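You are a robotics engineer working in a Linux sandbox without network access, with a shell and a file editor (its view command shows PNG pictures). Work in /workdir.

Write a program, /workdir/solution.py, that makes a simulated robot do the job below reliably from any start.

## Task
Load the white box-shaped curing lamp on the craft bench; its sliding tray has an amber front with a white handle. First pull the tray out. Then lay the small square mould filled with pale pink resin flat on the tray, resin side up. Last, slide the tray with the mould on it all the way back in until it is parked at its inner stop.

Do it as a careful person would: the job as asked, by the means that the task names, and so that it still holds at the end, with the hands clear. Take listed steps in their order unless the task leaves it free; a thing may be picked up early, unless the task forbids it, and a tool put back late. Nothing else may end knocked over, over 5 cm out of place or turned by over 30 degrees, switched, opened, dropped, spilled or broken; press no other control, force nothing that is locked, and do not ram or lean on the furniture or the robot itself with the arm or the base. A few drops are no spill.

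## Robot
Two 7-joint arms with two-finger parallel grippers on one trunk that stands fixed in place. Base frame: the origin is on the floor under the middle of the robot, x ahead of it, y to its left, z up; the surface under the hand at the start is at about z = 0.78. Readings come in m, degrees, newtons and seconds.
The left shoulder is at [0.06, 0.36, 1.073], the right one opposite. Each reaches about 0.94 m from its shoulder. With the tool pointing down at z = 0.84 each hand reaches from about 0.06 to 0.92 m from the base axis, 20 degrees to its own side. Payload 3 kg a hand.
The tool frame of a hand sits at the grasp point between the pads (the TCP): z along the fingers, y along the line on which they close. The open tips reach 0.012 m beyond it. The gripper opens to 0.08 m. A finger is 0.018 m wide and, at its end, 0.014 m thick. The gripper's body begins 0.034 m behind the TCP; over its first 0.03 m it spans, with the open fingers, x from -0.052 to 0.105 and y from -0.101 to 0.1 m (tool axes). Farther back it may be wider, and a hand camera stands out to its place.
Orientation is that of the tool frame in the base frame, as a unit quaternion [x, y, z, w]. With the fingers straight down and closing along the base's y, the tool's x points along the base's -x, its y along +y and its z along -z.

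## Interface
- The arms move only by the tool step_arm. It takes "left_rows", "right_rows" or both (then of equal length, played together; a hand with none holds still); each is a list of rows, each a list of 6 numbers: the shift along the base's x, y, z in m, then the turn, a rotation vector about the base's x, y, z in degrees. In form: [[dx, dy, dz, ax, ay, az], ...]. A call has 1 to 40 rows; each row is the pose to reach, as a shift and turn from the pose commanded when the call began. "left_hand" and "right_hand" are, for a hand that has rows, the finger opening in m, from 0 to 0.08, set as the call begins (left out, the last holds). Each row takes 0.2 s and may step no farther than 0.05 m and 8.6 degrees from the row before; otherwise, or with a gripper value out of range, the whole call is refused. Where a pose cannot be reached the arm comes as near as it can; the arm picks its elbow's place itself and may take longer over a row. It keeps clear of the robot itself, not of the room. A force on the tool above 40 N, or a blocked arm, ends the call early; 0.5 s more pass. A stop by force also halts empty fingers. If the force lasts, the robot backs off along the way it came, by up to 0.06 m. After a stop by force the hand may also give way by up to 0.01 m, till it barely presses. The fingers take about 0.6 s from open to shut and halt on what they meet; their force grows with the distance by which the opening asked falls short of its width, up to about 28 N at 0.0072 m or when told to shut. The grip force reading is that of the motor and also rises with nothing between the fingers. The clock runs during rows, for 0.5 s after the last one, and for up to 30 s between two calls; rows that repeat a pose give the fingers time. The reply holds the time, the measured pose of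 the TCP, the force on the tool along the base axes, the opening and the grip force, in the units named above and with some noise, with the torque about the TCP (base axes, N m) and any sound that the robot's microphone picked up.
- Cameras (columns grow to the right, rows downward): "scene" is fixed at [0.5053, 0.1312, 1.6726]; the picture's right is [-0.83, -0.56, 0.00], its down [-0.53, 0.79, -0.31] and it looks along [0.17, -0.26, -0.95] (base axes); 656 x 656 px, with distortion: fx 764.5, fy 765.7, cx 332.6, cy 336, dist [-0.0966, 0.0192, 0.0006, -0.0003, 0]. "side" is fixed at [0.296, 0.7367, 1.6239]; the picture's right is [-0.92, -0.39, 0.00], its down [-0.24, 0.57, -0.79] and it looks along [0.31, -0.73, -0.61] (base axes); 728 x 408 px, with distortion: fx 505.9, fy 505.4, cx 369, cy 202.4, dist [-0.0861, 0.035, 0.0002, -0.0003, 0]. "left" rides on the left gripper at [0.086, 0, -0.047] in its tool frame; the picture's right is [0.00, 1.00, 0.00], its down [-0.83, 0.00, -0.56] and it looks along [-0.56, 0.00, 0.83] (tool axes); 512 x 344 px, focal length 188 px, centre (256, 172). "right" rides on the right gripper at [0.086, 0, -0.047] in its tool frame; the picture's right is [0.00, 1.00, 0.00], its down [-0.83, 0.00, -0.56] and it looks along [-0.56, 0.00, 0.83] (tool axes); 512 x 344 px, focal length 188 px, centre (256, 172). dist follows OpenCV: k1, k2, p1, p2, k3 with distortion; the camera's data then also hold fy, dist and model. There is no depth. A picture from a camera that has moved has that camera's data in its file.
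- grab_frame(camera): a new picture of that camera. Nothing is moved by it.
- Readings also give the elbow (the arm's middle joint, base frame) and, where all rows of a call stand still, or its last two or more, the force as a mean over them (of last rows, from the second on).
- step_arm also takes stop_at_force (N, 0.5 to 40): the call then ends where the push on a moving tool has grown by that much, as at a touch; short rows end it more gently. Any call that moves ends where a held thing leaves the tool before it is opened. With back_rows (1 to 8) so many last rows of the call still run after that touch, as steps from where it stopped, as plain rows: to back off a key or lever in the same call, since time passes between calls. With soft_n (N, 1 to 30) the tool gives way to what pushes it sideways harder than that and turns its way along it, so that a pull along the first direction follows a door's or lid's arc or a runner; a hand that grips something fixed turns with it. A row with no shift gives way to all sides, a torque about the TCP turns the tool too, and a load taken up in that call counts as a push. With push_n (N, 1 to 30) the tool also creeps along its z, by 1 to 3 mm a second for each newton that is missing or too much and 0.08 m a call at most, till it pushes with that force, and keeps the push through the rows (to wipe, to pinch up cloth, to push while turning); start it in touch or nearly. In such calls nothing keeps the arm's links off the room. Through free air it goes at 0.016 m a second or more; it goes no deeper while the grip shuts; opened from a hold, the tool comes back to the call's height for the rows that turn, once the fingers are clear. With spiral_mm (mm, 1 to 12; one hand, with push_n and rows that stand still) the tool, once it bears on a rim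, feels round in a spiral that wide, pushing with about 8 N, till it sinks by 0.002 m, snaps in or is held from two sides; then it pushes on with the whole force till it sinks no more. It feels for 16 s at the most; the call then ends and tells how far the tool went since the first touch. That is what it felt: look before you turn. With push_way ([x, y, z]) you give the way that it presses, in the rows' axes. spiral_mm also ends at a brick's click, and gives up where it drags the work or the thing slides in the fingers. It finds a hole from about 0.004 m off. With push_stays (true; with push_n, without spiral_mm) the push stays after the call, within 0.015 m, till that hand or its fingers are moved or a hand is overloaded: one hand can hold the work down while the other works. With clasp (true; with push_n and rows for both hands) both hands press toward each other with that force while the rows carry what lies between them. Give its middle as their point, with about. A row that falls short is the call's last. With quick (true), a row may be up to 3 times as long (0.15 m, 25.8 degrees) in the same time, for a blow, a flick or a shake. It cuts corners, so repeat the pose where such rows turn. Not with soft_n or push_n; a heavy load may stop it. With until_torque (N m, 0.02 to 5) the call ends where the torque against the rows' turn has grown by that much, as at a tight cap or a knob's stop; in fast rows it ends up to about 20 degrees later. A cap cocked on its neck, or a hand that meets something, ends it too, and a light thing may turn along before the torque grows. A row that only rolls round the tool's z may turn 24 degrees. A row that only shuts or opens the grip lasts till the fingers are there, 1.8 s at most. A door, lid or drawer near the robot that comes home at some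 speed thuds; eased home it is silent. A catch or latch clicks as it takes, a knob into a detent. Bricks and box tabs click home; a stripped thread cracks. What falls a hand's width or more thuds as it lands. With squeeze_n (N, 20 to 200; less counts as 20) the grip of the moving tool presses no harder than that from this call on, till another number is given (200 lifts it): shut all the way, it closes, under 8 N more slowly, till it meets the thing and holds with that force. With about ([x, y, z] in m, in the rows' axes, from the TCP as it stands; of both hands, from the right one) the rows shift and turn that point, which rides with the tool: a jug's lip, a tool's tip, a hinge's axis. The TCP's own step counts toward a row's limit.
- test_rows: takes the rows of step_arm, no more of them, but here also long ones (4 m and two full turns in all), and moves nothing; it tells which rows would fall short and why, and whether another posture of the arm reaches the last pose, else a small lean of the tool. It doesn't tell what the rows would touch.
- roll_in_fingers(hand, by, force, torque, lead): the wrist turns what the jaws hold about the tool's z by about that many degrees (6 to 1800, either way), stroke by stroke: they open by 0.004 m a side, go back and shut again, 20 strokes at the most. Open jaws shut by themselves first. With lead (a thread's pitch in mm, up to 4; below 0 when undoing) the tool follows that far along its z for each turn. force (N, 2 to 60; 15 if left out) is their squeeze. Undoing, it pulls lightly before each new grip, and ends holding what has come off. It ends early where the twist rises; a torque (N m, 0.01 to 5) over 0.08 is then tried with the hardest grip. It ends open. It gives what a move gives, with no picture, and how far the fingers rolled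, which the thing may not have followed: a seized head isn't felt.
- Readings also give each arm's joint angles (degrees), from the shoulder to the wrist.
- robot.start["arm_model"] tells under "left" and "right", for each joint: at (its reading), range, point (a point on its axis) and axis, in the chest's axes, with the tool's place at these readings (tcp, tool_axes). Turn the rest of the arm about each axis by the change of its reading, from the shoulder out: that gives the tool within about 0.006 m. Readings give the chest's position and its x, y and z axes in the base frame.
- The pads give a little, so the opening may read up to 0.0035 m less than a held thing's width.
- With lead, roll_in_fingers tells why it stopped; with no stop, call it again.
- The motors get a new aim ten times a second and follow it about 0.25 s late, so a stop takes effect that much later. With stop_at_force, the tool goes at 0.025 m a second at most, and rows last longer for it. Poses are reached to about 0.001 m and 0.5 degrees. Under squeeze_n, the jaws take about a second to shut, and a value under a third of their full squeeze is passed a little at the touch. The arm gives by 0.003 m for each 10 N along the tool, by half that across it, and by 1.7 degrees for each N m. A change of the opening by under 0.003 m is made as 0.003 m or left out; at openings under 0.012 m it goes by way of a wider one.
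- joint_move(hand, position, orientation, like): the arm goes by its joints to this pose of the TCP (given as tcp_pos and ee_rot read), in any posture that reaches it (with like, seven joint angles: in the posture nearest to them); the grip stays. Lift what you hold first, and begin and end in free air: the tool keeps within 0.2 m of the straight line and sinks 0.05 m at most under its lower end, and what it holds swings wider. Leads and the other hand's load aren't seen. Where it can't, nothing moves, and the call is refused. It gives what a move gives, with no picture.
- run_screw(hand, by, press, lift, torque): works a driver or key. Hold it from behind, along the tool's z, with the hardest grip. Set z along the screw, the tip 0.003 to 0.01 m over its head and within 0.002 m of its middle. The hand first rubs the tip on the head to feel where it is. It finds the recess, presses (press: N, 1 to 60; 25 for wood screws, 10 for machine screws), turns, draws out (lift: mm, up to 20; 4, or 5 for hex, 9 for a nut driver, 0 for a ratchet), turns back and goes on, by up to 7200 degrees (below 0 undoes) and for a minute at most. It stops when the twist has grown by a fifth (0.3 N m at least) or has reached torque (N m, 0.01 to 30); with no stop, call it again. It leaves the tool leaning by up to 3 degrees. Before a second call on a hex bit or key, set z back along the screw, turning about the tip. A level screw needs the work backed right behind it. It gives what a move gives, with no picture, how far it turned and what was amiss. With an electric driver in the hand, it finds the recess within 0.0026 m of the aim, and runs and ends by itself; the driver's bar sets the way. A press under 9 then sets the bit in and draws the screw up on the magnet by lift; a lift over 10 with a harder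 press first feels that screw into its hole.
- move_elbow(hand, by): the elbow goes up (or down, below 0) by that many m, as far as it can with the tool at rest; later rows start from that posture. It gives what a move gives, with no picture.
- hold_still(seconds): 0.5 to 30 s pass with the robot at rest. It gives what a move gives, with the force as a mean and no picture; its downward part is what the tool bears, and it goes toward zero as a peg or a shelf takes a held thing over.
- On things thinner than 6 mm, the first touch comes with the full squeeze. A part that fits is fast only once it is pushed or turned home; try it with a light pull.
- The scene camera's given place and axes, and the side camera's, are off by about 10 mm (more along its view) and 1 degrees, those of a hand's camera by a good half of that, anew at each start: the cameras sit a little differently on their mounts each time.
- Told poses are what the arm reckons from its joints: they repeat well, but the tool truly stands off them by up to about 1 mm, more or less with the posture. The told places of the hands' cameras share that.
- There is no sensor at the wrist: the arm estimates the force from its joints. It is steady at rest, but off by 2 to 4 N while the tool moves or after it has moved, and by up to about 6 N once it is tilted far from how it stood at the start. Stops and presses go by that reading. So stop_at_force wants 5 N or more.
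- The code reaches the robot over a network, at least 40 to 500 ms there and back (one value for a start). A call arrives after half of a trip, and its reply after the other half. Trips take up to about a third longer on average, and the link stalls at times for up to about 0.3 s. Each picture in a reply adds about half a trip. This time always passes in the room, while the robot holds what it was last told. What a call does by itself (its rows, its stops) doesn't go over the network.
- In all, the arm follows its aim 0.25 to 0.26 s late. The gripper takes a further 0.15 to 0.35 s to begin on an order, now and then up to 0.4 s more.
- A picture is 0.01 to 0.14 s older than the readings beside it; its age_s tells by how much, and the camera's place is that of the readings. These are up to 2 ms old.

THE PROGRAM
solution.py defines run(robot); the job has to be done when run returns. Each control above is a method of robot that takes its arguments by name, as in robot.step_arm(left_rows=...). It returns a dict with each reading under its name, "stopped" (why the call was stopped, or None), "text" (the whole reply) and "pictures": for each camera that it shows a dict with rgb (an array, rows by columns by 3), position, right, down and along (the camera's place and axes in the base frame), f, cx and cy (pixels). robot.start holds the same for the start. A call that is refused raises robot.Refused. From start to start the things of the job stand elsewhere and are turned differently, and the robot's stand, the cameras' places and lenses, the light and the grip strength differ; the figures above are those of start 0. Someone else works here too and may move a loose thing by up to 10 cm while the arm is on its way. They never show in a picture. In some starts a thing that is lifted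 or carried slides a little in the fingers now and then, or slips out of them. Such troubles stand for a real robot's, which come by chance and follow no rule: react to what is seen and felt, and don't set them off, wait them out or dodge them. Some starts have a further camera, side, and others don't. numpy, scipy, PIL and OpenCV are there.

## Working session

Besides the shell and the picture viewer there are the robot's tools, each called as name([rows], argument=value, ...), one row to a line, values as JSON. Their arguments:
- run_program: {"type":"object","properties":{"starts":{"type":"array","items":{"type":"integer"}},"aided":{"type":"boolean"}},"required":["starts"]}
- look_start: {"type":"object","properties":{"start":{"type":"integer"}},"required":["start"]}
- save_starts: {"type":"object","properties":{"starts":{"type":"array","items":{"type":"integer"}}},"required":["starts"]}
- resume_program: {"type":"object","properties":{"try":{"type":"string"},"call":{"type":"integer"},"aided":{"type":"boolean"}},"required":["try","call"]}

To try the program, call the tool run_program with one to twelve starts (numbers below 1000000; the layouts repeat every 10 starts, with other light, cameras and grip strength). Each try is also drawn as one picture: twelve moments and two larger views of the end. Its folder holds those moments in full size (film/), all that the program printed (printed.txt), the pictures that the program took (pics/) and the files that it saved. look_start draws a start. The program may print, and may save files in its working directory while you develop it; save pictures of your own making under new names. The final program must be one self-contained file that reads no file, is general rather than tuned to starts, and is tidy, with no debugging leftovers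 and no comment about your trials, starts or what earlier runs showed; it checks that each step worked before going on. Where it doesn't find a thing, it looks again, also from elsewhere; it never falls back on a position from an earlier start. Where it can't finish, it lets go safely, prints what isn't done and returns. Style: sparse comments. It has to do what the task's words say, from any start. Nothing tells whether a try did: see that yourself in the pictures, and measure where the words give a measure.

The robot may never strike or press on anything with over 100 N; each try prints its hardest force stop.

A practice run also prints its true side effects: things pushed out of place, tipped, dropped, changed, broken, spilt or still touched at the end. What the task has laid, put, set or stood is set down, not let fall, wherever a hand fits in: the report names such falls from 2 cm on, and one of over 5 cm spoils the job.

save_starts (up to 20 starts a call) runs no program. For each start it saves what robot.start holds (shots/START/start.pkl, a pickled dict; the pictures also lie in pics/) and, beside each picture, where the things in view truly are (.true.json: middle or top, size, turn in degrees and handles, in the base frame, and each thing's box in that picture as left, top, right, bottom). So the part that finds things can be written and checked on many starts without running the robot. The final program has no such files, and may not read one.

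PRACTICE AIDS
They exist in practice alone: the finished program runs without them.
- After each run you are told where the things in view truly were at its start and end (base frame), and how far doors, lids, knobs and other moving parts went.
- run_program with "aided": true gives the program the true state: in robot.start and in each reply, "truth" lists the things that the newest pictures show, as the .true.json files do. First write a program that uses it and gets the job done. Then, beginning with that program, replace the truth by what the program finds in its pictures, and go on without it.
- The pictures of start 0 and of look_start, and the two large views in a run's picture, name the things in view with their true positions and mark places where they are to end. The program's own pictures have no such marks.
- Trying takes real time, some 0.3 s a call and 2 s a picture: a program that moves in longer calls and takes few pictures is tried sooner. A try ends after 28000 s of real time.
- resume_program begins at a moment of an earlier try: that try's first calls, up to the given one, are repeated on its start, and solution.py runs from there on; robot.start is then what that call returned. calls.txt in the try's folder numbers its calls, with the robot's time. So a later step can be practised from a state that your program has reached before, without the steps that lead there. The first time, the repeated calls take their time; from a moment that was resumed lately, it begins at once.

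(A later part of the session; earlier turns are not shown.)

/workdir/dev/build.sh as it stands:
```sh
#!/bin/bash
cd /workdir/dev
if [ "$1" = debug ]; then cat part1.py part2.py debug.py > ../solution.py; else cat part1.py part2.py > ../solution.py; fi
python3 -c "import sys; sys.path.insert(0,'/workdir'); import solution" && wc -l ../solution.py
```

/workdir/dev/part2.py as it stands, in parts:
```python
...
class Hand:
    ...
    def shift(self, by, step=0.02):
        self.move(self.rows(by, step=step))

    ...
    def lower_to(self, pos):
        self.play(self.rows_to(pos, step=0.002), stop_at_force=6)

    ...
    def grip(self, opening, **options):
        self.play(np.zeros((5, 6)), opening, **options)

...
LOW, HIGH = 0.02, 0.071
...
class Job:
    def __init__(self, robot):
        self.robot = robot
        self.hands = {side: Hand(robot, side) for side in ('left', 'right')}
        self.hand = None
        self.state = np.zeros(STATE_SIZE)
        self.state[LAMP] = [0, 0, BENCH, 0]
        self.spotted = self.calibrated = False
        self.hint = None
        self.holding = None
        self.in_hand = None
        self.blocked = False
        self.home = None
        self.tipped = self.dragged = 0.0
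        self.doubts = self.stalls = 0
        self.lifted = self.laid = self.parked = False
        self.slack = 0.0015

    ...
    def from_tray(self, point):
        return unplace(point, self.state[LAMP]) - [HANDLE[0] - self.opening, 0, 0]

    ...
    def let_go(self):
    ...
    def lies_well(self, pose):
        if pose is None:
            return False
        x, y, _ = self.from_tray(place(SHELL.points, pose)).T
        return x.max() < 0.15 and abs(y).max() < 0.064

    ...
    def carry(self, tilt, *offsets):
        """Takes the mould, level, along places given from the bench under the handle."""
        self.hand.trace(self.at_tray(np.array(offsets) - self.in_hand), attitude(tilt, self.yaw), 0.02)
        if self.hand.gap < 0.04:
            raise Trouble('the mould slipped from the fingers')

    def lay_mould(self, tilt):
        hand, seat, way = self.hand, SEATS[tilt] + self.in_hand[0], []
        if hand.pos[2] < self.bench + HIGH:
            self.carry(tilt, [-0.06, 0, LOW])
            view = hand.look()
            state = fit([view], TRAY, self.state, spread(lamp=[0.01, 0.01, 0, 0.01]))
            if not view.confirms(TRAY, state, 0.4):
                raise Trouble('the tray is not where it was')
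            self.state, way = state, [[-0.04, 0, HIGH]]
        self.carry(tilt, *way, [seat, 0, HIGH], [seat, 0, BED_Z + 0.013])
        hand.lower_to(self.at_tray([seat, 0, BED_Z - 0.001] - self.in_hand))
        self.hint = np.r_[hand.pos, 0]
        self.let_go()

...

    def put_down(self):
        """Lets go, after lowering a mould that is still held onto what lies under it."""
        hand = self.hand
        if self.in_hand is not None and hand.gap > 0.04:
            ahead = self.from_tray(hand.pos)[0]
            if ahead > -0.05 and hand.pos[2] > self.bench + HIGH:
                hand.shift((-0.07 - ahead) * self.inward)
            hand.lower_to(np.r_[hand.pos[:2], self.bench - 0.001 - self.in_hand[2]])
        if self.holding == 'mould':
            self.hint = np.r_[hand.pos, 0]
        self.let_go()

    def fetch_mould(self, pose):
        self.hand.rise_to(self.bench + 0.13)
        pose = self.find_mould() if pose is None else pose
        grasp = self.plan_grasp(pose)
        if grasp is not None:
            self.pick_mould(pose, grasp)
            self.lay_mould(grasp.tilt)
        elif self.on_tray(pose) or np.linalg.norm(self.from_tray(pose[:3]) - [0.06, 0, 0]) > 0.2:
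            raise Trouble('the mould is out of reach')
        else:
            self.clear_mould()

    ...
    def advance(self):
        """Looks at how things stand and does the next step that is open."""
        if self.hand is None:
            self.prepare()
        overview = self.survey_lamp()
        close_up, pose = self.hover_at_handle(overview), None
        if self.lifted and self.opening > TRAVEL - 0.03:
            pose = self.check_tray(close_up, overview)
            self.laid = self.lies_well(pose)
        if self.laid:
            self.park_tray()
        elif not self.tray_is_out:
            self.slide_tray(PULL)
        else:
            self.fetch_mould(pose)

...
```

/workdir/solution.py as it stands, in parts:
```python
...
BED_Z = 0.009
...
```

resume_program(try="026_start12", call=41, aided=true)

```text
start 12: the program ran to its end; ended at 54 s after 4 calls; force stops 0; side effects: none; picture: runs/027_start12/film.png
truly, at the start (base frame, m): curing tray middle [0.894, 0.0, 0.797], slid to 0.0 (shut 0.0, open 0.115); filled resin mould middle [0.58, -0.082, 0.785], turned -47.0 degrees; rubber stamp middle [0.645, -0.31, 0.812], turned -112.0 degrees; brooch middle [0.642, -0.22, 0.785], turned -90.0 degrees; ink pad middle [0.73, -0.33, 0.787], turned -81.0 degrees; heart bead board middle [0.652, 0.225, 0.783], turned -76.0 degrees; order card middle [0.69, -0.45, 0.78], turned -90.0 degrees; fish bead board middle [0.672, 0.125, 0.783], turned -109.0 degrees; ultrasonic cleaner start button middle [0.814, -0.278, 0.828], slid to -0.0 (shut 0.0, open 0.002); label roll middle [0.688, 0.318, 0.805], turned -90.0 degrees; label roll middle [0.638, 0.37, 0.805], turned -90.0 degrees; bangle middle [0.69, -0.15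, 0.786], turned -90.0 degrees; heat press heat dial middle [0.782, 0.226, 0.838], turned to 0.0 degrees (shut 0.0, open 180.0); calculator clear key middle [0.639, -0.567, 0.798], slid to -0.0 (shut 0.0, open 0.002); calculator one key middle [0.666, -0.567, 0.798], slid to -0.0 (shut 0.0, open 0.002); calculator four key middle [0.693, -0.567, 0.798], slid to -0.0 (shut 0.0, open 0.002)
truly, at the end (base frame, m): curing tray middle [0.781, 0.002, 0.797], slid to 0.1125 (shut 0.0, open 0.115); filled resin mould middle [0.579, -0.082, 0.785], turned -47.0 degrees; curing tray bed top [0.802, 0.002, 0.789], turned -91.0 degrees; bangle middle [0.69, -0.15, 0.786], turned -90.0 degrees; brooch middle [0.642, -0.22, 0.785], turned -90.0 degrees; fish bead board middle [0.672, 0.125, 0.783], turned -109.0 degrees; rubber stamp middle [0.645, -0.31, 0.812], turned -112.0 degrees; ink pad middle [0.73, -0.33, 0.787], turned -81.0 degrees; ultrasonic cleaner start button middle [0.814, -0.278, 0.828], slid to -0.0 (shut 0.0, open 0.002); heart bead board middle [0.652, 0.225, 0.783], turned -76.0 degrees; uv lamp start button middle [0.894, -0.045, 0.865], slid to -0.0 (shut 0.0, open 0.002); ultrasonic cleaner middle [0.89, -0.25, 0.823], turned -90.0 degrees; ultrasonic cleaner lid middle [0.894, -0.25, 0.869], turned to -0.0 degrees (shut 0.0, open 100.0); heat press heat dial middle [0.782, 0.226, 0.838], turned to 0.0 degrees (shut 0.0, open 180.0); uv lamp middle [0.935, 0.0, 0.822], turned -91.0 degrees; calculator clear key middle [0.639, -0.567, 0.798], slid to -0.0 (shut 0.0, open 0.002)
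truly, parts that move: curing tray slides from 0 (shut) to 115 (open) mm: 0 at the start, 0 to 112.5 on the way, 112.5 at the end; ultrasonic cleaner start button slides from 0 (shut) to 2 (open) mm: -0 at the start, -0 to -0 on the way, -0 at the end; heat press heat dial turns from 0 (shut) to 180 (open) degrees: 0 at the start, 0 to 0 on the way, 0 at the end; calculator clear key slides from 0 (shut) to 2 (open) mm: -0 at the start, -0 to -0 on the way, -0 at the end; calculator one key slides from 0 (shut) to 2 (open) mm: -0 at the start, -0 to -0 on the way, -0 at the end; calculator four key slides from 0 (shut) to 2 (open) mm: -0 at the start, -0 to -0 on the way, -0 at the end; calculator zero key slides from 0 (shut) to 2 (open) mm: -0 at the start, -0 to -0 on the way, -0 at the end; calculator two key slides from 0 (shut) to 2 (open) mm: -0 at the start, -0 to -0 on the way, -0 at the end
```

```bash
cd /workdir && cat runs/027*/log.txt
```

```text
grip 51.8 [ 0.584  -0.0777  0.7965] g 0.0463 23.6 [0.58, -0.082, 0.786] -47.0 0 
move 52.5 [ 0.5839 -0.0774  0.8033] g 0.0463 23.5 [0.579, -0.082, 0.792] -47.0 0 
move 53.4 [ 0.5839 -0.0771  0.8105] g 0.0463 0.1 [0.579, -0.082, 0.785] -47.0 0 
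move 53.9 [ 0.5838 -0.0774  0.8131] g 0.0139 0.0 [0.579, -0.082, 0.785] -47.0 0 stopped in row 1 (left hand): the held thing left 
```

```bash
cd /workdir && python3 - <<'P'
s=open('dev/part2.py').read()
def sub(a,b):
    global s
    assert s.count(a)==1,(s.count(a),a)
    s=s.replace(a,b)
def between(a,b,new):
    global s
    i=s.index(a); k=s.index(b,i); s=s[:i]+new+s[k:]
sub("self.carry(tilt, *way, [seat, 0, HIGH], [seat, 0, BED_Z + 0.013])","self.carry(tilt, *way, [0.058, 0, HIGH], [seat, 0, 0.036], [seat, 0, BED_Z + 0.013])")
sub("self.lifted = self.laid = self.parked = False","self.lifted = self.dropped = self.laid = self.parked = False")
between("    def put_down(self):","    def fetch_mould",'''    def put_down(self):
        """Lets go, after lowering a mould that is still held onto what lies under it."""
        hand = self.hand
        if self.in_hand is not None:
            hand.grip(0.0)
            self.dropped = hand.gap < 0.04
            if not self.dropped:
                ahead = self.from_tray(hand.pos)[0]
                if -0.05 < ahead < 0.09 and hand.pos[2] > self.bench + HIGH:
                    hand.shift((-0.07 - ahead) * self.inward)
                hand.lower_to(np.r_[hand.pos[:2], self.bench - 0.001 - self.in_hand[2]])
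        if self.holding == 'mould':
            self.hint = np.r_[hand.pos, 0]
        self.let_go()

''')
sub('''            self.laid = self.lies_well(pose)
''','''            self.laid, self.dropped = self.lies_well(pose) and not self.dropped, False
''')
open('dev/part2.py','w').write(s)
P
dev/build.sh debug; python3 -m pyflakes solution.py 2>&1 | head; awk 'length>120' dev/part*.py
```

```text
1023 ../solution.py
python3.13: No module named pyflakes
        hand.move(np.c_[np.outer(gone, outward) + np.outer(depths, down), np.outer(tips, heading(self.yaw + np.pi / 2))])
            state[OPENING] = outs[view.best_shift(TRAY, state, -outs[:, None] * place([1, 0, 0], np.r_[0, 0, 0, state[9]]))]
        self.hand.go(self.at_handle(np.array(offset) - [0, 0, HANDLE[2]] - self.in_hand), attitude(tilt, self.yaw), step)
```

run_program(starts=[30,31,32,33,34,35,36,37,38,39])

```text
start 30: the program ran to its end; ended at 106 s after 82 calls; force stops 0; side effects: none; picture: runs/028_start30/film.png
truly, at the start (base frame, m): curing tray middle [0.944, -0.05, 0.797], slid to 0.0 (shut 0.0, open 0.115); filled resin mould middle [0.625, -0.04, 0.785], turned -98.0 degrees; curing tray bed top [0.965, -0.05, 0.789], turned -90.0 degrees; rubber stamp middle [0.695, -0.36, 0.812], turned -112.0 degrees; heart bead board middle [0.702, 0.175, 0.783], turned -76.0 degrees; brooch middle [0.692, -0.27, 0.785], turned -90.0 degrees; label roll middle [0.688, 0.32, 0.805], turned -90.0 degrees; label roll middle [0.738, 0.268, 0.805], turned -90.0 degrees; fish bead board middle [0.722, 0.075, 0.783], turned -109.0 degrees; heat press heat dial middle [0.832, 0.176, 0.838], turned to 0.0 degrees (shut 0.0, open 180.0); bangle middle [0.74, -0.2, 0.786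], turned -90.0 degrees; spent label roll middle [0.698, 0.388, 0.805], turned -90.0 degrees; ink pad middle [0.78, -0.38, 0.787], turned -81.0 degrees; order card middle [0.74, -0.5, 0.78], turned -90.0 degrees; heat press switch middle [0.824, 0.315, 0.83], turned to -0.0 degrees (shut 0.0, open 20.0); ultrasonic cleaner start button middle [0.864, -0.328, 0.828], slid to -0.0 (shut 0.0, open 0.002)
truly, at the end (base frame, m): curing tray middle [0.947, -0.052, 0.797], slid to 0.0 (shut 0.0, open 0.115); filled resin mould middle [0.983, -0.051, 0.794], turned -90.0 degrees; fish bead board middle [0.722, 0.075, 0.783], turned -109.0 degrees; bangle middle [0.74, -0.2, 0.786], turned -90.0 degrees; uv lamp start button middle [0.947, -0.097, 0.865], slid to -0.0 (shut 0.0, open 0.002); heat press heat dial middle [0.832, 0.176, 0.838], turned to 0.0 degrees (shut 0.0, open 180.0); brooch middle [0.692, -0.27, 0.785], turned -90.0 degrees; heart bead board middle [0.702, 0.175, 0.783], turned -76.0 degrees; uv lamp middle [0.988, -0.052, 0.822], turned -91.0 degrees; ultrasonic cleaner start button middle [0.864, -0.328, 0.828], slid to -0.0 (shut 0.0, open 0.002); ultrasonic cleaner lid middle [0.944, -0.3, 0.869], turned to -0.0 degrees (shut 0.0, open 100.0); rubber stamp middle [0.695, -0.36, 0.812], turned -112.0 degrees; label roll middle [0.738, 0.268, 0.805], turned -90.0 degrees; ultrasonic cleaner middle [0.94, -0.3, 0.823], turned -90.0 degrees; spent label roll middle [0.698, 0.388, 0.805], turned -90.0 degrees; label roll middle [0.688, 0.32, 0.805], turned -90.0 degrees
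truly, parts that move: curing tray slides from 0 (shut) to 115 (open) mm: 0 at the start, 0 to 114.3 on the way, 0 at the end; heat press heat dial turns from 0 (shut) to 180 (open) degrees: 0 at the start, 0 to 0 on the way, 0 at the end; heat press switch turns from 0 (shut) to 20 (open) degrees: -0 at the start, -0 to -0 on the way, -0 at the end; ultrasonic cleaner start button slides from 0 (shut) to 2 (open) mm: -0 at the start, -0 to -0 on the way, -0 at the end; calculator clear key slides from 0 (shut) to 2 (open) mm: -0 at the start, -0 to -0 on the way, -0 at the end; calculator one key slides from 0 (shut) to 2 (open) mm: -0 at the start, -0 to -0 on the way, -0 at the end; calculator zero key slides from 0 (shut) to 2 (open) mm: -0 at the start, -0 to -0 on the way, -0 at the end; press lever turns from 0 (shut) to 32 (open) degrees: -0 at the start, -0 to -0 on the way, -0 at the end
Done.

start 31: the program ran to its end; ended at 136 s after 78 calls; force stops 0; side effects: none; picture: runs/028_start31/film.png
truly, at the start (base frame, m): curing tray middle [0.894, -0.1, 0.797], slid to 0.0 (shut 0.0, open 0.115); filled resin mould middle [0.574, -0.22, 0.785], turned -136.0 degrees; curing tray bed top [0.915, -0.1, 0.789], turned -90.0 degrees; label roll middle [0.688, 0.218, 0.805], turned -90.0 degrees; heart bead board middle [0.652, 0.125, 0.783], turned -76.0 degrees; heat press heat dial middle [0.782, 0.126, 0.838], turned to 0.0 degrees (shut 0.0, open 180.0); label roll middle [0.638, 0.27, 0.805], turned -90.0 degrees; heat press switch middle [0.774, 0.265, 0.83], turned to -0.0 degrees (shut 0.0, open 20.0); fish bead board middle [0.672, 0.025, 0.783], turned -109.0 degrees; rubber stamp middle [0.645, -0.41, 0.812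], turned -112.0 degrees; spent label roll middle [0.648, 0.338, 0.805], turned -90.0 degrees; brooch middle [0.642, -0.32, 0.785], turned -90.0 degrees; bangle middle [0.69, -0.25, 0.786], turned -90.0 degrees; heat press middle [0.883, 0.19, 0.821], turned -90.0 degrees; ink pad middle [0.73, -0.43, 0.787], turned -81.0 degrees; pin back middle [0.66, 0.425, 0.786], turned -90.0 degrees
truly, at the end (base frame, m): curing tray middle [0.895, -0.101, 0.797], slid to -0.0 (shut 0.0, open 0.115); filled resin mould middle [0.928, -0.103, 0.794], turned -91.0 degrees; curing tray bed top [0.916, -0.102, 0.789], turned -91.0 degrees; fish bead board middle [0.672, 0.025, 0.783], turned -109.0 degrees; bangle middle [0.69, -0.25, 0.786], turned -90.0 degrees; uv lamp start button middle [0.896, -0.146, 0.865], slid to -0.0 (shut 0.0, open 0.002); heat press heat dial middle [0.782, 0.126, 0.838], turned to 0.0 degrees (shut 0.0, open 180.0); brooch middle [0.642, -0.32, 0.785], turned -90.0 degrees; uv lamp middle [0.936, -0.102, 0.822], turned -91.0 degrees; heart bead board middle [0.652, 0.125, 0.783], turned -76.0 degrees; ultrasonic cleaner start button middle [0.814, -0.378, 0.828], slid to -0.0 (shut 0.0, open 0.002); ultrasonic cleaner lid middle [0.894, -0.35, 0.869], turned to -0.0 degrees (shut 0.0, open 100.0); spent label roll middle [0.648, 0.338, 0.805], turned -90.0 degrees; rubber stamp middle [0.645, -0.41, 0.812], turned -112.0 degrees; press lever middle [0.783, 0.53, 0.996], turned to -0.0 degrees (shut 0.0, open 32.0); pin back middle [0.66, 0.425, 0.786], turned -90.0 degrees
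truly, parts that move: curing tray slides from 0 (shut) to 115 (open) mm: 0 at the start, 0 to 114.4 on the way, -0 at the end; heat press heat dial turns from 0 (shut) to 180 (open) degrees: 0 at the start, 0 to 0 on the way, 0 at the end; heat press switch turns from 0 (shut) to 20 (open) degrees: -0 at the start, -0 to -0 on the way, -0 at the end; press lever turns from 0 (shut) to 32 (open) degrees: -0 at the start, -0 to -0 on the way, -0 at the end; ultrasonic cleaner start button slides from 0 (shut) to 2 (open) mm: -0 at the start, -0 to -0 on the way, -0 at the end; ultrasonic cleaner lid turns from 0 (shut) to 100 (open) degrees: -0 at the start, -0 to -0 on the way, -0 at the end; uv lamp start button slides from 0 (shut) to 2 (open) mm: -0 at the start, -0 to -0 on the way, -0 at the end
Done.

start 32: the program ran to its end; ended at 515 s after 419 calls; force stops 0; side effects: none; picture: runs/028_start32/film.png
truly, at the start (base frame, m): curing tray middle [0.894, 0.0, 0.797], slid to 0.0 (shut 0.0, open 0.115); filled resin mould middle [0.58, -0.082, 0.785], turned -47.0 degrees; curing tray bed top [0.915, 0.0, 0.789], turned -90.0 degrees; rubber stamp middle [0.645, -0.31, 0.812], turned -112.0 degrees; heart bead board middle [0.652, 0.225, 0.783], turned -76.0 degrees; fish bead board middle [0.672, 0.125, 0.783], turned -109.0 degrees; brooch middle [0.642, -0.22, 0.785], turned -90.0 degrees; ink pad middle [0.73, -0.33, 0.787], turned -81.0 degrees; label roll middle [0.688, 0.318, 0.805], turned -90.0 degrees; ultrasonic cleaner start button middle [0.814, -0.278, 0.828], slid to -0.0 (shut 0.0, open 0.002); label roll middle [0.638, 0.37, 0.805], turned -90.0 degrees; heat press heat dial middle [0.782, 0.226, 0.838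], turned to 0.0 degrees (shut 0.0, open 180.0); order card middle [0.69, -0.45, 0.78], turned -90.0 degrees; bangle middle [0.69, -0.15, 0.786], turned -90.0 degrees; ultrasonic cleaner lid middle [0.894, -0.25, 0.869], turned to -0.0 degrees (shut 0.0, open 100.0); spent label roll middle [0.648, 0.438, 0.805], turned -90.0 degrees
truly, at the end (base frame, m): curing tray middle [0.784, -0.016, 0.797], slid to 0.1036 (shut 0.0, open 0.115); filled resin mould middle [0.638, 0.004, 0.785], turned -1.0 degrees; curing tray bed top [0.805, -0.016, 0.789], turned -92.0 degrees; fish bead board middle [0.672, 0.125, 0.783], turned -109.0 degrees; bangle middle [0.69, -0.15, 0.786], turned -90.0 degrees; brooch middle [0.642, -0.22, 0.785], turned -90.0 degrees; heart bead board middle [0.652, 0.225, 0.783], turned -76.0 degrees; label roll middle [0.638, 0.37, 0.805], turned -90.0 degrees; uv lamp start button middle [0.887, -0.064, 0.865], slid to -0.0 (shut 0.0, open 0.002); spent label roll middle [0.648, 0.438, 0.805], turned -90.0 degrees; heat press heat dial middle [0.782, 0.226, 0.838], turned to 0.0 degrees (shut 0.0, open 180.0); rubber stamp middle [0.645, -0.31, 0.812], turned -112.0 degrees; pin back middle [0.66, 0.525, 0.786], turned -90.0 degrees; label roll middle [0.688, 0.318, 0.805], turned -90.0 degrees; ultrasonic cleaner start button middle [0.814, -0.278, 0.828], slid to -0.0 (shut 0.0, open 0.002); uv lamp middle [0.928, -0.021, 0.822], turned -92.0 degrees
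truly, parts that move: curing tray slides from 0 (shut) to 115 (open) mm: 0 at the start, 0 to 114.4 on the way, 103.6 at the end; ultrasonic cleaner start button slides from 0 (shut) to 2 (open) mm: -0 at the start, -0 to -0 on the way, -0 at the end; heat press heat dial turns from 0 (shut) to 180 (open) degrees: 0 at the start, 0 to 0 on the way, 0 at the end; ultrasonic cleaner lid turns from 0 (shut) to 100 (open) degrees: -0 at the start, -0 to -0 on the way, -0 at the end; calculator clear key slides from 0 (shut) to 2 (open) mm: -0 at the start, -0 to -0 on the way, -0 at the end; calculator one key slides from 0 (shut) to 2 (open) mm: -0 at the start, -0 to -0 on the way, -0 at the end; calculator four key slides from 0 (shut) to 2 (open) mm: -0 at the start, -0 to -0 on the way, -0 at the end; uv lamp start button slides from 0 (shut) to 2 (open) mm: -0 at the start, -0 to -0 on the way, -0 at the end
Setback: stopped in row 5 (right hand): the held thing left the tool; the commanded pose is now the measured one
Setback: the mould is not where it was
Setback: stopped in row 7 (right hand): the held thing left the tool; the commanded pose is now the measured one
Not done: pull the tray out; lay the mould on the tray; slide the tray back in.

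start 33: the program ran to its end; ended at 135 s after 91 calls; force stops 0; side effects: none; picture: runs/028_start33/film.png
truly, at the start (base frame, m): curing tray middle [0.894, -0.05, 0.797], slid to 0.0 (shut 0.0, open 0.115); filled resin mould middle [0.46, -0.019, 0.785], turned 148.0 degrees; curing tray bed top [0.915, -0.05, 0.789], turned -90.0 degrees; brooch middle [0.642, -0.27, 0.785], turned -90.0 degrees; rubber stamp middle [0.645, -0.36, 0.812], turned -112.0 degrees; bangle middle [0.69, -0.2, 0.786], turned -90.0 degrees; heart bead board middle [0.652, 0.175, 0.783], turned -76.0 degrees; label roll middle [0.688, 0.268, 0.805], turned -90.0 degrees; label roll middle [0.638, 0.32, 0.805], turned -90.0 degrees; fish bead board middle [0.672, 0.075, 0.783], turned -109.0 degrees; ultrasonic cleaner start button middle [0.814, -0.328, 0.828], slid to -0.0 (shut 0.0, open 0.002); heat press heat dial middle [0.782, 0.176, 0.838], turned to 0.0 degrees (shut 0.0, open 180.0); ink pad middle [0.73, -0.38, 0.787], turned -81.0 degrees; spent label roll middle [0.648, 0.388, 0.805], turned -90.0 degrees; ultrasonic cleaner lid middle [0.894, -0.3, 0.869], turned to -0.0 degrees (shut 0.0, open 100.0); heat press switch middle [0.774, 0.315, 0.83], turned to -0.0 degrees (shut 0.0, open 20.0)
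truly, at the end (base frame, m): curing tray middle [0.893, -0.05, 0.797], slid to -0.0 (shut 0.0, open 0.115); filled resin mould middle [0.927, -0.051, 0.794], turned 179.0 degrees; curing tray bed top [0.914, -0.051, 0.789], turned -91.0 degrees; fish bead board middle [0.672, 0.075, 0.783], turned -109.0 degrees; uv lamp start button middle [0.894, -0.095, 0.865], slid to -0.0 (shut 0.0, open 0.002); bangle middle [0.69, -0.2, 0.786], turned -90.0 degrees; heat press heat dial middle [0.782, 0.176, 0.838], turned to 0.0 degrees (shut 0.0, open 180.0); heart bead board middle [0.652, 0.175, 0.783], turned -76.0 degrees; brooch middle [0.642, -0.27, 0.785], turned -90.0 degrees; uv lamp middle [0.934, -0.051, 0.822], turned -91.0 degrees; spent label roll middle [0.648, 0.388, 0.805], turned -90.0 degrees; ultrasonic cleaner start button middle [0.814, -0.328, 0.828], slid to -0.0 (shut 0.0, open 0.002); ultrasonic cleaner lid middle [0.894, -0.3, 0.869], turned to -0.0 degrees (shut 0.0, open 100.0); label roll middle [0.638, 0.32, 0.805], turned -90.0 degrees; label roll middle [0.688, 0.268, 0.805], turned -90.0 degrees; rubber stamp middle [0.645, -0.36, 0.812], turned -112.0 degrees
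truly, parts that move: curing tray slides from 0 (shut) to 115 (open) mm: 0 at the start, 0 to 110.5 on the way, -0 at the end; ultrasonic cleaner start button slides from 0 (shut) to 2 (open) mm: -0 at the start, -0 to -0 on the way, -0 at the end; heat press heat dial turns from 0 (shut) to 180 (open) degrees: 0 at the start, 0 to 0 on the way, 0 at the end; ultrasonic cleaner lid turns from 0 (shut) to 100 (open) degrees: -0 at the start, -0 to -0 on the way, -0 at the end; heat press switch turns from 0 (shut) to 20 (open) degrees: -0 at the start, -0 to -0 on the way, -0 at the end; uv lamp start button slides from 0 (shut) to 2 (open) mm: -0 at the start, -0 to -0 on the way, -0 at the end; press lever turns from 0 (shut) to 32 (open) degrees: -0 at the start, -0 to -0 on the way, -0 at the end
Setback: the lamp is not where it was
Done.

start 34: the program ran to its end; ended at 122 s after 77 calls; force stops 0; side effects: none; picture: runs/028_start34/film.png
truly, at the start (base frame, m): curing tray middle [0.894, -0.05, 0.797], slid to 0.0 (shut 0.0, open 0.115); filled resin mould middle [0.463, -0.143, 0.785], turned -78.0 degrees; curing tray bed top [0.915, -0.05, 0.789], turned -90.0 degrees; label roll middle [0.688, 0.268, 0.805], turned -90.0 degrees; heat press heat dial middle [0.782, 0.176, 0.838], turned to 0.0 degrees (shut 0.0, open 180.0); brooch middle [0.642, -0.27, 0.785], turned -90.0 degrees; label roll middle [0.638, 0.32, 0.805], turned -90.0 degrees; heart bead board middle [0.652, 0.175, 0.783], turned -76.0 degrees; heat press switch middle [0.774, 0.315, 0.83], turned to -0.0 degrees (shut 0.0, open 20.0); rubber stamp middle [0.645, -0.36, 0.812], turned -112.0 degrees; bangle middle [0.69, -0.2, 0.786], turned -90.0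 degrees; spent label roll middle [0.648, 0.388, 0.805], turned -90.0 degrees; fish bead board middle [0.672, 0.075, 0.783], turned -109.0 degrees; heat press middle [0.883, 0.24, 0.821], turned -90.0 degrees; ink pad middle [0.73, -0.38, 0.787], turned -81.0 degrees; pin back middle [0.66, 0.475, 0.786], turned -90.0 degrees
truly, at the end (base frame, m): curing tray middle [0.893, -0.05, 0.797], slid to 0.0 (shut 0.0, open 0.115); filled resin mould middle [0.927, -0.05, 0.794], turned -91.0 degrees; curing tray bed top [0.914, -0.05, 0.789], turned -91.0 degrees; fish bead board middle [0.672, 0.075, 0.783], turned -109.0 degrees; uv lamp start button middle [0.893, -0.095, 0.865], slid to -0.0 (shut 0.0, open 0.002); bangle middle [0.69, -0.2, 0.786], turned -90.0 degrees; heat press heat dial middle [0.782, 0.176, 0.838], turned to 0.0 degrees (shut 0.0, open 180.0); heart bead board middle [0.652, 0.175, 0.783], turned -76.0 degrees; uv lamp middle [0.934, -0.05, 0.822], turned -91.0 degrees; brooch middle [0.642, -0.27, 0.785], turned -90.0 degrees; spent label roll middle [0.648, 0.388, 0.805], turned -90.0 degrees; ultrasonic cleaner start button middle [0.814, -0.328, 0.828], slid to -0.0 (shut 0.0, open 0.002); label roll middle [0.638, 0.32, 0.805], turned -90.0 degrees; ultrasonic cleaner lid middle [0.894, -0.3, 0.869], turned to -0.0 degrees (shut 0.0, open 100.0); label roll middle [0.688, 0.268, 0.805], turned -90.0 degrees; rubber stamp middle [0.645, -0.36, 0.812], turned -112.0 degrees
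truly, parts that move: curing tray slides from 0 (shut) to 115 (open) mm: 0 at the start, 0 to 112.5 on the way, 0 at the end; heat press heat dial turns from 0 (shut) to 180 (open) degrees: 0 at the start, 0 to 0 on the way, 0 at the end; heat press switch turns from 0 (shut) to 20 (open) degrees: -0 at the start, -0 to -0 on the way, -0 at the end; ultrasonic cleaner start button slides from 0 (shut) to 2 (open) mm: -0 at the start, -0 to -0 on the way, -0 at the end; press lever turns from 0 (shut) to 32 (open) degrees: -0 at the start, -0 to -0 on the way, -0 at the end; ultrasonic cleaner lid turns from 0 (shut) to 100 (open) degrees: -0 at the start, -0 to -0 on the way, -0 at the end; uv lamp start button slides from 0 (shut) to 2 (open) mm: -0 at the start, -0 to -0 on the way, -0 at the end
Done.

start 35: the program ran to its end; ended at 144 s after 104 calls; force stops 0; side effects: none; picture: runs/028_start35/film.png
truly, at the start (base frame, m): curing tray middle [0.894, -0.05, 0.797], slid to 0.0 (shut 0.0, open 0.115); filled resin mould middle [0.605, -0.101, 0.785], turned 58.0 degrees; label roll middle [0.638, 0.32, 0.805], turned -90.0 degrees; label roll middle [0.688, 0.268, 0.805], turned -90.0 degrees; heart bead board middle [0.652, 0.175, 0.783], turned -76.0 degrees; spent label roll middle [0.648, 0.388, 0.805], turned -90.0 degrees; rubber stamp middle [0.645, -0.36, 0.812], turned -112.0 degrees; heat press heat dial middle [0.782, 0.176, 0.838], turned to 0.0 degrees (shut 0.0, open 180.0); heat press switch middle [0.774, 0.315, 0.83], turned to -0.0 degrees (shut 0.0, open 20.0); brooch middle [0.642, -0.27, 0.785], turned -90.0 degrees; fish bead board middle [0.672, 0.075, 0.783], turned -109.0 degrees; bangle middle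 [0.69, -0.2, 0.786], turned -90.0 degrees; pin back middle [0.66, 0.475, 0.786], turned -90.0 degrees; ink pad middle [0.73, -0.38, 0.787], turned -81.0 degrees; ultrasonic cleaner start button middle [0.814, -0.328, 0.828], slid to -0.0 (shut 0.0, open 0.002); order card middle [0.69, -0.5, 0.78], turned -90.0 degrees
truly, at the end (base frame, m): curing tray middle [0.896, -0.052, 0.797], slid to 0.0 (shut 0.0, open 0.115); filled resin mould middle [0.931, -0.053, 0.794], turned 89.0 degrees; fish bead board middle [0.672, 0.075, 0.783], turned -109.0 degrees; bangle middle [0.69, -0.2, 0.786], turned -90.0 degrees; uv lamp start button middle [0.897, -0.097, 0.865], slid to -0.0 (shut 0.0, open 0.002); heat press heat dial middle [0.782, 0.176, 0.838], turned to 0.0 degrees (shut 0.0, open 180.0); brooch middle [0.642, -0.27, 0.785], turned -90.0 degrees; uv lamp middle [0.938, -0.052, 0.822], turned -91.0 degrees; heart bead board middle [0.652, 0.175, 0.783], turned -76.0 degrees; spent label roll middle [0.648, 0.388, 0.805], turned -90.0 degrees; ultrasonic cleaner start button middle [0.814, -0.328, 0.828], slid to -0.0 (shut 0.0, open 0.002); ultrasonic cleaner lid middle [0.894, -0.3, 0.869], turned to -0.0 degrees (shut 0.0, open 100.0); label roll middle [0.638, 0.32, 0.805], turned -90.0 degrees; rubber stamp middle [0.645, -0.36, 0.812], turned -112.0 degrees; label roll middle [0.688, 0.268, 0.805], turned -90.0 degrees; ultrasonic cleaner middle [0.89, -0.3, 0.823], turned -90.0 degrees
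truly, parts that move: curing tray slides from 0 (shut) to 115 (open) mm: 0 at the start, 0 to 114.9 on the way, 0 at the end; heat press heat dial turns from 0 (shut) to 180 (open) degrees: 0 at the start, 0 to 0 on the way, 0 at the end; heat press switch turns from 0 (shut) to 20 (open) degrees: -0 at the start, -0 to -0 on the way, -0 at the end; ultrasonic cleaner start button slides from 0 (shut) to 2 (open) mm: -0 at the start, -0 to -0 on the way, -0 at the end; press lever turns from 0 (shut) to 32 (open) degrees: -0 at the start, -0 to -0 on the way, -0 at the end; ultrasonic cleaner lid turns from 0 (shut) to 100 (open) degrees: -0 at the start, -0 to -0 on the way, -0 at the end; uv lamp start button slides from 0 (shut) to 2 (open) mm: -0 at the start, -0 to -0 on the way, -0 at the end
Done.

start 36: the program ran to its end; ended at 122 s after 83 calls; force stops 0; side effects: none; picture: runs/028_start36/film.png
truly, at the start (base frame, m): curing tray middle [0.894, -0.1, 0.797], slid to 0.0 (shut 0.0, open 0.115); filled resin mould middle [0.565, -0.213, 0.785], turned 93.0 degrees; heart bead board middle [0.652, 0.125, 0.783], turned -76.0 degrees; brooch middle [0.642, -0.32, 0.785], turned -90.0 degrees; fish bead board middle [0.672, 0.025, 0.783], turned -109.0 degrees; rubber stamp middle [0.645, -0.41, 0.812], turned -112.0 degrees; label roll middle [0.688, 0.218, 0.805], turned -90.0 degrees; heat press heat dial middle [0.782, 0.126, 0.838], turned to 0.0 degrees (shut 0.0, open 180.0); label roll middle [0.638, 0.27, 0.805], turned -90.0 degrees; bangle middle [0.69, -0.25, 0.786], turned -90.0 degrees; heat press switch middle [0.774, 0.265, 0.83], turned to -0.0 degrees (shut 0.0, open 20.0); spent label roll middle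 [0.648, 0.338, 0.805], turned -90.0 degrees; ink pad middle [0.73, -0.43, 0.787], turned -81.0 degrees; heat press middle [0.883, 0.19, 0.821], turned -90.0 degrees; order card middle [0.69, -0.55, 0.78], turned -90.0 degrees; ultrasonic cleaner start button middle [0.814, -0.378, 0.828], slid to -0.0 (shut 0.0, open 0.002)
truly, at the end (base frame, m): curing tray middle [0.894, -0.102, 0.797], slid to 0.0 (shut 0.0, open 0.115); filled resin mould middle [0.928, -0.104, 0.794], turned 88.0 degrees; fish bead board middle [0.672, 0.025, 0.783], turned -109.0 degrees; bangle middle [0.69, -0.25, 0.786], turned -90.0 degrees; uv lamp start button middle [0.894, -0.147, 0.865], slid to -0.0 (shut 0.0, open 0.002); heat press heat dial middle [0.782, 0.126, 0.838], turned to 0.0 degrees (shut 0.0, open 180.0); brooch middle [0.642, -0.32, 0.785], turned -90.0 degrees; uv lamp middle [0.935, -0.102, 0.822], turned -91.0 degrees; heart bead board middle [0.652, 0.125, 0.783], turned -76.0 degrees; ultrasonic cleaner start button middle [0.814, -0.378, 0.828], slid to -0.0 (shut 0.0, open 0.002); ultrasonic cleaner lid middle [0.894, -0.35, 0.869], turned to -0.0 degrees (shut 0.0, open 100.0); spent label roll middle [0.648, 0.338, 0.805], turned -90.0 degrees; rubber stamp middle [0.645, -0.41, 0.812], turned -112.0 degrees; press lever middle [0.783, 0.53, 0.996], turned to -0.0 degrees (shut 0.0, open 32.0); pin back middle [0.66, 0.425, 0.786], turned -90.0 degrees; label roll middle [0.688, 0.218, 0.805], turned -90.0 degrees
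truly, parts that move: curing tray slides from 0 (shut) to 115 (open) mm: 0 at the start, 0 to 111.7 on the way, 0 at the end; heat press heat dial turns from 0 (shut) to 180 (open) degrees: 0 at the start, 0 to 0 on the way, 0 at the end; heat press switch turns from 0 (shut) to 20 (open) degrees: -0 at the start, -0 to -0 on the way, -0 at the end; ultrasonic cleaner start button slides from 0 (shut) to 2 (open) mm: -0 at the start, -0 to -0 on the way, -0 at the end; press lever turns from 0 (shut) to 32 (open) degrees: -0 at the start, -0 to -0 on the way, -0 at the end; ultrasonic cleaner lid turns from 0 (shut) to 100 (open) degrees: -0 at the start, -0 to -0 on the way, -0 at the end; uv lamp start button slides from 0 (shut) to 2 (open) mm: -0 at the start, -0 to -0 on the way, -0 at the end
Done.

start 37: the program ran to its end; ended at 112 s after 82 calls; force stops 0; side effects: none; picture: runs/028_start37/film.png
truly, at the start (base frame, m): curing tray middle [0.894, -0.1, 0.797], slid to 0.0 (shut 0.0, open 0.115); filled resin mould middle [0.465, -0.121, 0.785], turned -124.0 degrees; curing tray bed top [0.915, -0.1, 0.789], turned -90.0 degrees; heart bead board middle [0.652, 0.125, 0.783], turned -76.0 degrees; fish bead board middle [0.672, 0.025, 0.783], turned -109.0 degrees; label roll middle [0.688, 0.218, 0.805], turned -90.0 degrees; label roll middle [0.638, 0.27, 0.805], turned -90.0 degrees; rubber stamp middle [0.645, -0.41, 0.812], turned -112.0 degrees; brooch middle [0.642, -0.32, 0.785], turned -90.0 degrees; heat press heat dial middle [0.782, 0.126, 0.838], turned to 0.0 degrees (shut 0.0, open 180.0); bangle middle [0.69, -0.25, 0.786], turned -90.0 degrees; heat press switch middle [0.774, 0.265, 0.83], turned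 to -0.0 degrees (shut 0.0, open 20.0); spent label roll middle [0.648, 0.338, 0.805], turned -90.0 degrees; ink pad middle [0.73, -0.43, 0.787], turned -81.0 degrees; order card middle [0.69, -0.55, 0.78], turned -90.0 degrees; ultrasonic cleaner start button middle [0.814, -0.378, 0.828], slid to -0.0 (shut 0.0, open 0.002)
truly, at the end (base frame, m): curing tray middle [0.893, -0.102, 0.797], slid to 0.0 (shut 0.0, open 0.115); filled resin mould middle [0.926, -0.103, 0.794], turned -90.0 degrees; curing tray bed top [0.914, -0.102, 0.789], turned -91.0 degrees; fish bead board middle [0.672, 0.025, 0.783], turned -109.0 degrees; uv lamp start button middle [0.894, -0.147, 0.865], slid to -0.0 (shut 0.0, open 0.002); bangle middle [0.69, -0.25, 0.786], turned -90.0 degrees; heat press heat dial middle [0.782, 0.126, 0.838], turned to 0.0 degrees (shut 0.0, open 180.0); uv lamp middle [0.934, -0.102, 0.822], turned -91.0 degrees; brooch middle [0.642, -0.32, 0.785], turned -90.0 degrees; heart bead board middle [0.652, 0.125, 0.783], turned -76.0 degrees; ultrasonic cleaner start button middle [0.814, -0.378, 0.828], slid to -0.0 (shut 0.0, open 0.002); ultrasonic cleaner lid middle [0.894, -0.35, 0.869], turned to -0.0 degrees (shut 0.0, open 100.0); spent label roll middle [0.648, 0.338, 0.805], turned -90.0 degrees; press lever middle [0.783, 0.53, 0.996], turned to -0.0 degrees (shut 0.0, open 32.0); rubber stamp middle [0.645, -0.41, 0.812], turned -112.0 degrees; label roll middle [0.688, 0.218, 0.805], turned -90.0 degrees
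truly, parts that move: curing tray slides from 0 (shut) to 115 (open) mm: 0 at the start, 0 to 114.8 on the way, 0 at the end; heat press heat dial turns from 0 (shut) to 180 (open) degrees: 0 at the start, 0 to 0 on the way, 0 at the end; heat press switch turns from 0 (shut) to 20 (open) degrees: -0 at the start, -0 to -0 on the way, -0 at the end; ultrasonic cleaner start button slides from 0 (shut) to 2 (open) mm: -0 at the start, -0 to -0 on the way, -0 at the end; press lever turns from 0 (shut) to 32 (open) degrees: -0 at the start, -0 to -0 on the way, -0 at the end; ultrasonic cleaner lid turns from 0 (shut) to 100 (open) degrees: -0 at the start, -0 to -0 on the way, -0 at the end; uv lamp start button slides from 0 (shut) to 2 (open) mm: -0 at the start, -0 to -0 on the way, -0 at the end
Done.

start 38: the program ran to its end; ended at 105 s after 78 calls; force stops 0; side effects: none; picture: runs/028_start38/film.png
truly, at the start (base frame, m): curing tray middle [0.944, -0.05, 0.797], slid to 0.0 (shut 0.0, open 0.115); filled resin mould middle [0.554, -0.043, 0.785], turned -21.0 degrees; heart bead board middle [0.702, 0.175, 0.783], turned -76.0 degrees; fish bead board middle [0.722, 0.075, 0.783], turned -109.0 degrees; label roll middle [0.738, 0.268, 0.805], turned -90.0 degrees; label roll middle [0.688, 0.32, 0.805], turned -90.0 degrees; heat press heat dial middle [0.832, 0.176, 0.838], turned to 0.0 degrees (shut 0.0, open 180.0); brooch middle [0.692, -0.27, 0.785], turned -90.0 degrees; rubber stamp middle [0.695, -0.36, 0.812], turned -112.0 degrees; bangle middle [0.74, -0.2, 0.786], turned -90.0 degrees; heat press switch middle [0.824, 0.315, 0.83], turned to -0.0 degrees (shut 0.0, open 20.0); spent label roll middle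 [0.698, 0.388, 0.805], turned -90.0 degrees; ink pad middle [0.78, -0.38, 0.787], turned -81.0 degrees; heat press middle [0.933, 0.24, 0.821], turned -90.0 degrees; ultrasonic cleaner start button middle [0.864, -0.328, 0.828], slid to -0.0 (shut 0.0, open 0.002); pin back middle [0.71, 0.475, 0.786], turned -90.0 degrees
truly, at the end (base frame, m): curing tray middle [0.944, -0.051, 0.797], slid to 0.0 (shut 0.0, open 0.115); filled resin mould middle [0.98, -0.052, 0.794], turned -1.0 degrees; fish bead board middle [0.722, 0.075, 0.783], turned -109.0 degrees; uv lamp start button middle [0.944, -0.096, 0.865], slid to -0.0 (shut 0.0, open 0.002); bangle middle [0.74, -0.2, 0.786], turned -90.0 degrees; heat press heat dial middle [0.832, 0.176, 0.838], turned to 0.0 degrees (shut 0.0, open 180.0); heart bead board middle [0.702, 0.175, 0.783], turned -76.0 degrees; brooch middle [0.692, -0.27, 0.785], turned -90.0 degrees; uv lamp middle [0.985, -0.052, 0.822], turned -91.0 degrees; ultrasonic cleaner start button middle [0.864, -0.328, 0.828], slid to -0.0 (shut 0.0, open 0.002); ultrasonic cleaner lid middle [0.944, -0.3, 0.869], turned to -0.0 degrees (shut 0.0, open 100.0); label roll middle [0.738, 0.268, 0.805], turned -90.0 degrees; rubber stamp middle [0.695, -0.36, 0.812], turned -112.0 degrees; ultrasonic cleaner middle [0.94, -0.3, 0.823], turned -90.0 degrees; spent label roll middle [0.698, 0.388, 0.805], turned -90.0 degrees; label roll middle [0.688, 0.32, 0.805], turned -90.0 degrees
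truly, parts that move: curing tray slides from 0 (shut) to 115 (open) mm: 0 at the start, 0 to 113.2 on the way, 0 at the end; heat press heat dial turns from 0 (shut) to 180 (open) degrees: 0 at the start, 0 to 0 on the way, 0 at the end; heat press switch turns from 0 (shut) to 20 (open) degrees: -0 at the start, -0 to -0 on the way, -0 at the end; ultrasonic cleaner start button slides from 0 (shut) to 2 (open) mm: -0 at the start, -0 to -0 on the way, -0 at the end; press lever turns from 0 (shut) to 32 (open) degrees: -0 at the start, -0 to -0 on the way, -0 at the end; ultrasonic cleaner lid turns from 0 (shut) to 100 (open) degrees: -0 at the start, -0 to -0 on the way, -0 at the end; uv lamp start button slides from 0 (shut) to 2 (open) mm: -0 at the start, -0 to -0 on the way, -0 at the end
Done.

start 39: the program ran to its end; ended at 122 s after 94 calls; force stops 0; side effects: none; picture: runs/028_start39/film.png
truly, at the start (base frame, m): curing tray middle [0.894, 0.0, 0.797], slid to 0.0 (shut 0.0, open 0.115); filled resin mould middle [0.545, -0.102, 0.785], turned 113.0 degrees; rubber stamp middle [0.645, -0.31, 0.812], turned -112.0 degrees; brooch middle [0.642, -0.22, 0.785], turned -90.0 degrees; heart bead board middle [0.652, 0.225, 0.783], turned -76.0 degrees; bangle middle [0.69, -0.15, 0.786], turned -90.0 degrees; fish bead board middle [0.672, 0.125, 0.783], turned -109.0 degrees; ink pad middle [0.73, -0.33, 0.787], turned -81.0 degrees; ultrasonic cleaner start button middle [0.814, -0.278, 0.828], slid to -0.0 (shut 0.0, open 0.002); label roll middle [0.688, 0.318, 0.805], turned -90.0 degrees; label roll middle [0.638, 0.37, 0.805], turned -90.0 degrees; heat press heat dial middle [0.782, 0.226, 0.838], turned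 to 0.0 degrees (shut 0.0, open 180.0); order card middle [0.69, -0.45, 0.78], turned -90.0 degrees; ultrasonic cleaner lid middle [0.894, -0.25, 0.869], turned to -0.0 degrees (shut 0.0, open 100.0); spent label roll middle [0.648, 0.438, 0.805], turned -90.0 degrees; ultrasonic cleaner middle [0.89, -0.25, 0.823], turned -90.0 degrees
truly, at the end (base frame, m): curing tray middle [0.894, -0.001, 0.797], slid to 0.0 (shut 0.0, open 0.115); filled resin mould middle [0.927, -0.002, 0.794], turned 90.0 degrees; fish bead board middle [0.672, 0.125, 0.783], turned -109.0 degrees; bangle middle [0.69, -0.15, 0.786], turned -90.0 degrees; uv lamp start button middle [0.895, -0.046, 0.865], slid to -0.0 (shut 0.0, open 0.002); heat press heat dial middle [0.782, 0.226, 0.838], turned to 0.0 degrees (shut 0.0, open 180.0); brooch middle [0.642, -0.22, 0.785], turned -90.0 degrees; uv lamp middle [0.935, -0.001, 0.822], turned -90.0 degrees; heart bead board middle [0.652, 0.225, 0.783], turned -76.0 degrees; label roll middle [0.638, 0.37, 0.805], turned -90.0 degrees; spent label roll middle [0.648, 0.438, 0.805], turned -90.0 degrees; ultrasonic cleaner start button middle [0.814, -0.278, 0.828], slid to -0.0 (shut 0.0, open 0.002); ultrasonic cleaner lid middle [0.894, -0.25, 0.869], turned to -0.0 degrees (shut 0.0, open 100.0); rubber stamp middle [0.645, -0.31, 0.812], turned -112.0 degrees; label roll middle [0.688, 0.318, 0.805], turned -90.0 degrees; ultrasonic cleaner middle [0.89, -0.25, 0.823], turned -90.0 degrees
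truly, parts that move: curing tray slides from 0 (shut) to 115 (open) mm: 0 at the start, 0 to 112.6 on the way, 0 at the end; ultrasonic cleaner start button slides from 0 (shut) to 2 (open) mm: -0 at the start, -0 to -0 on the way, -0 at the end; heat press heat dial turns from 0 (shut) to 180 (open) degrees: 0 at the start, 0 to 0 on the way, 0 at the end; ultrasonic cleaner lid turns from 0 (shut) to 100 (open) degrees: -0 at the start, -0 to -0 on the way, -0 at the end; calculator clear key slides from 0 (shut) to 2 (open) mm: -0 at the start, -0 to -0 on the way, -0 at the end; calculator one key slides from 0 (shut) to 2 (open) mm: -0 at the start, -0 to -0 on the way, -0 at the end; uv lamp start button slides from 0 (shut) to 2 (open) mm: -0 at the start, -0 to -0 on the way, -0 at the end
Setback: the mould is not where it was
Done.
```

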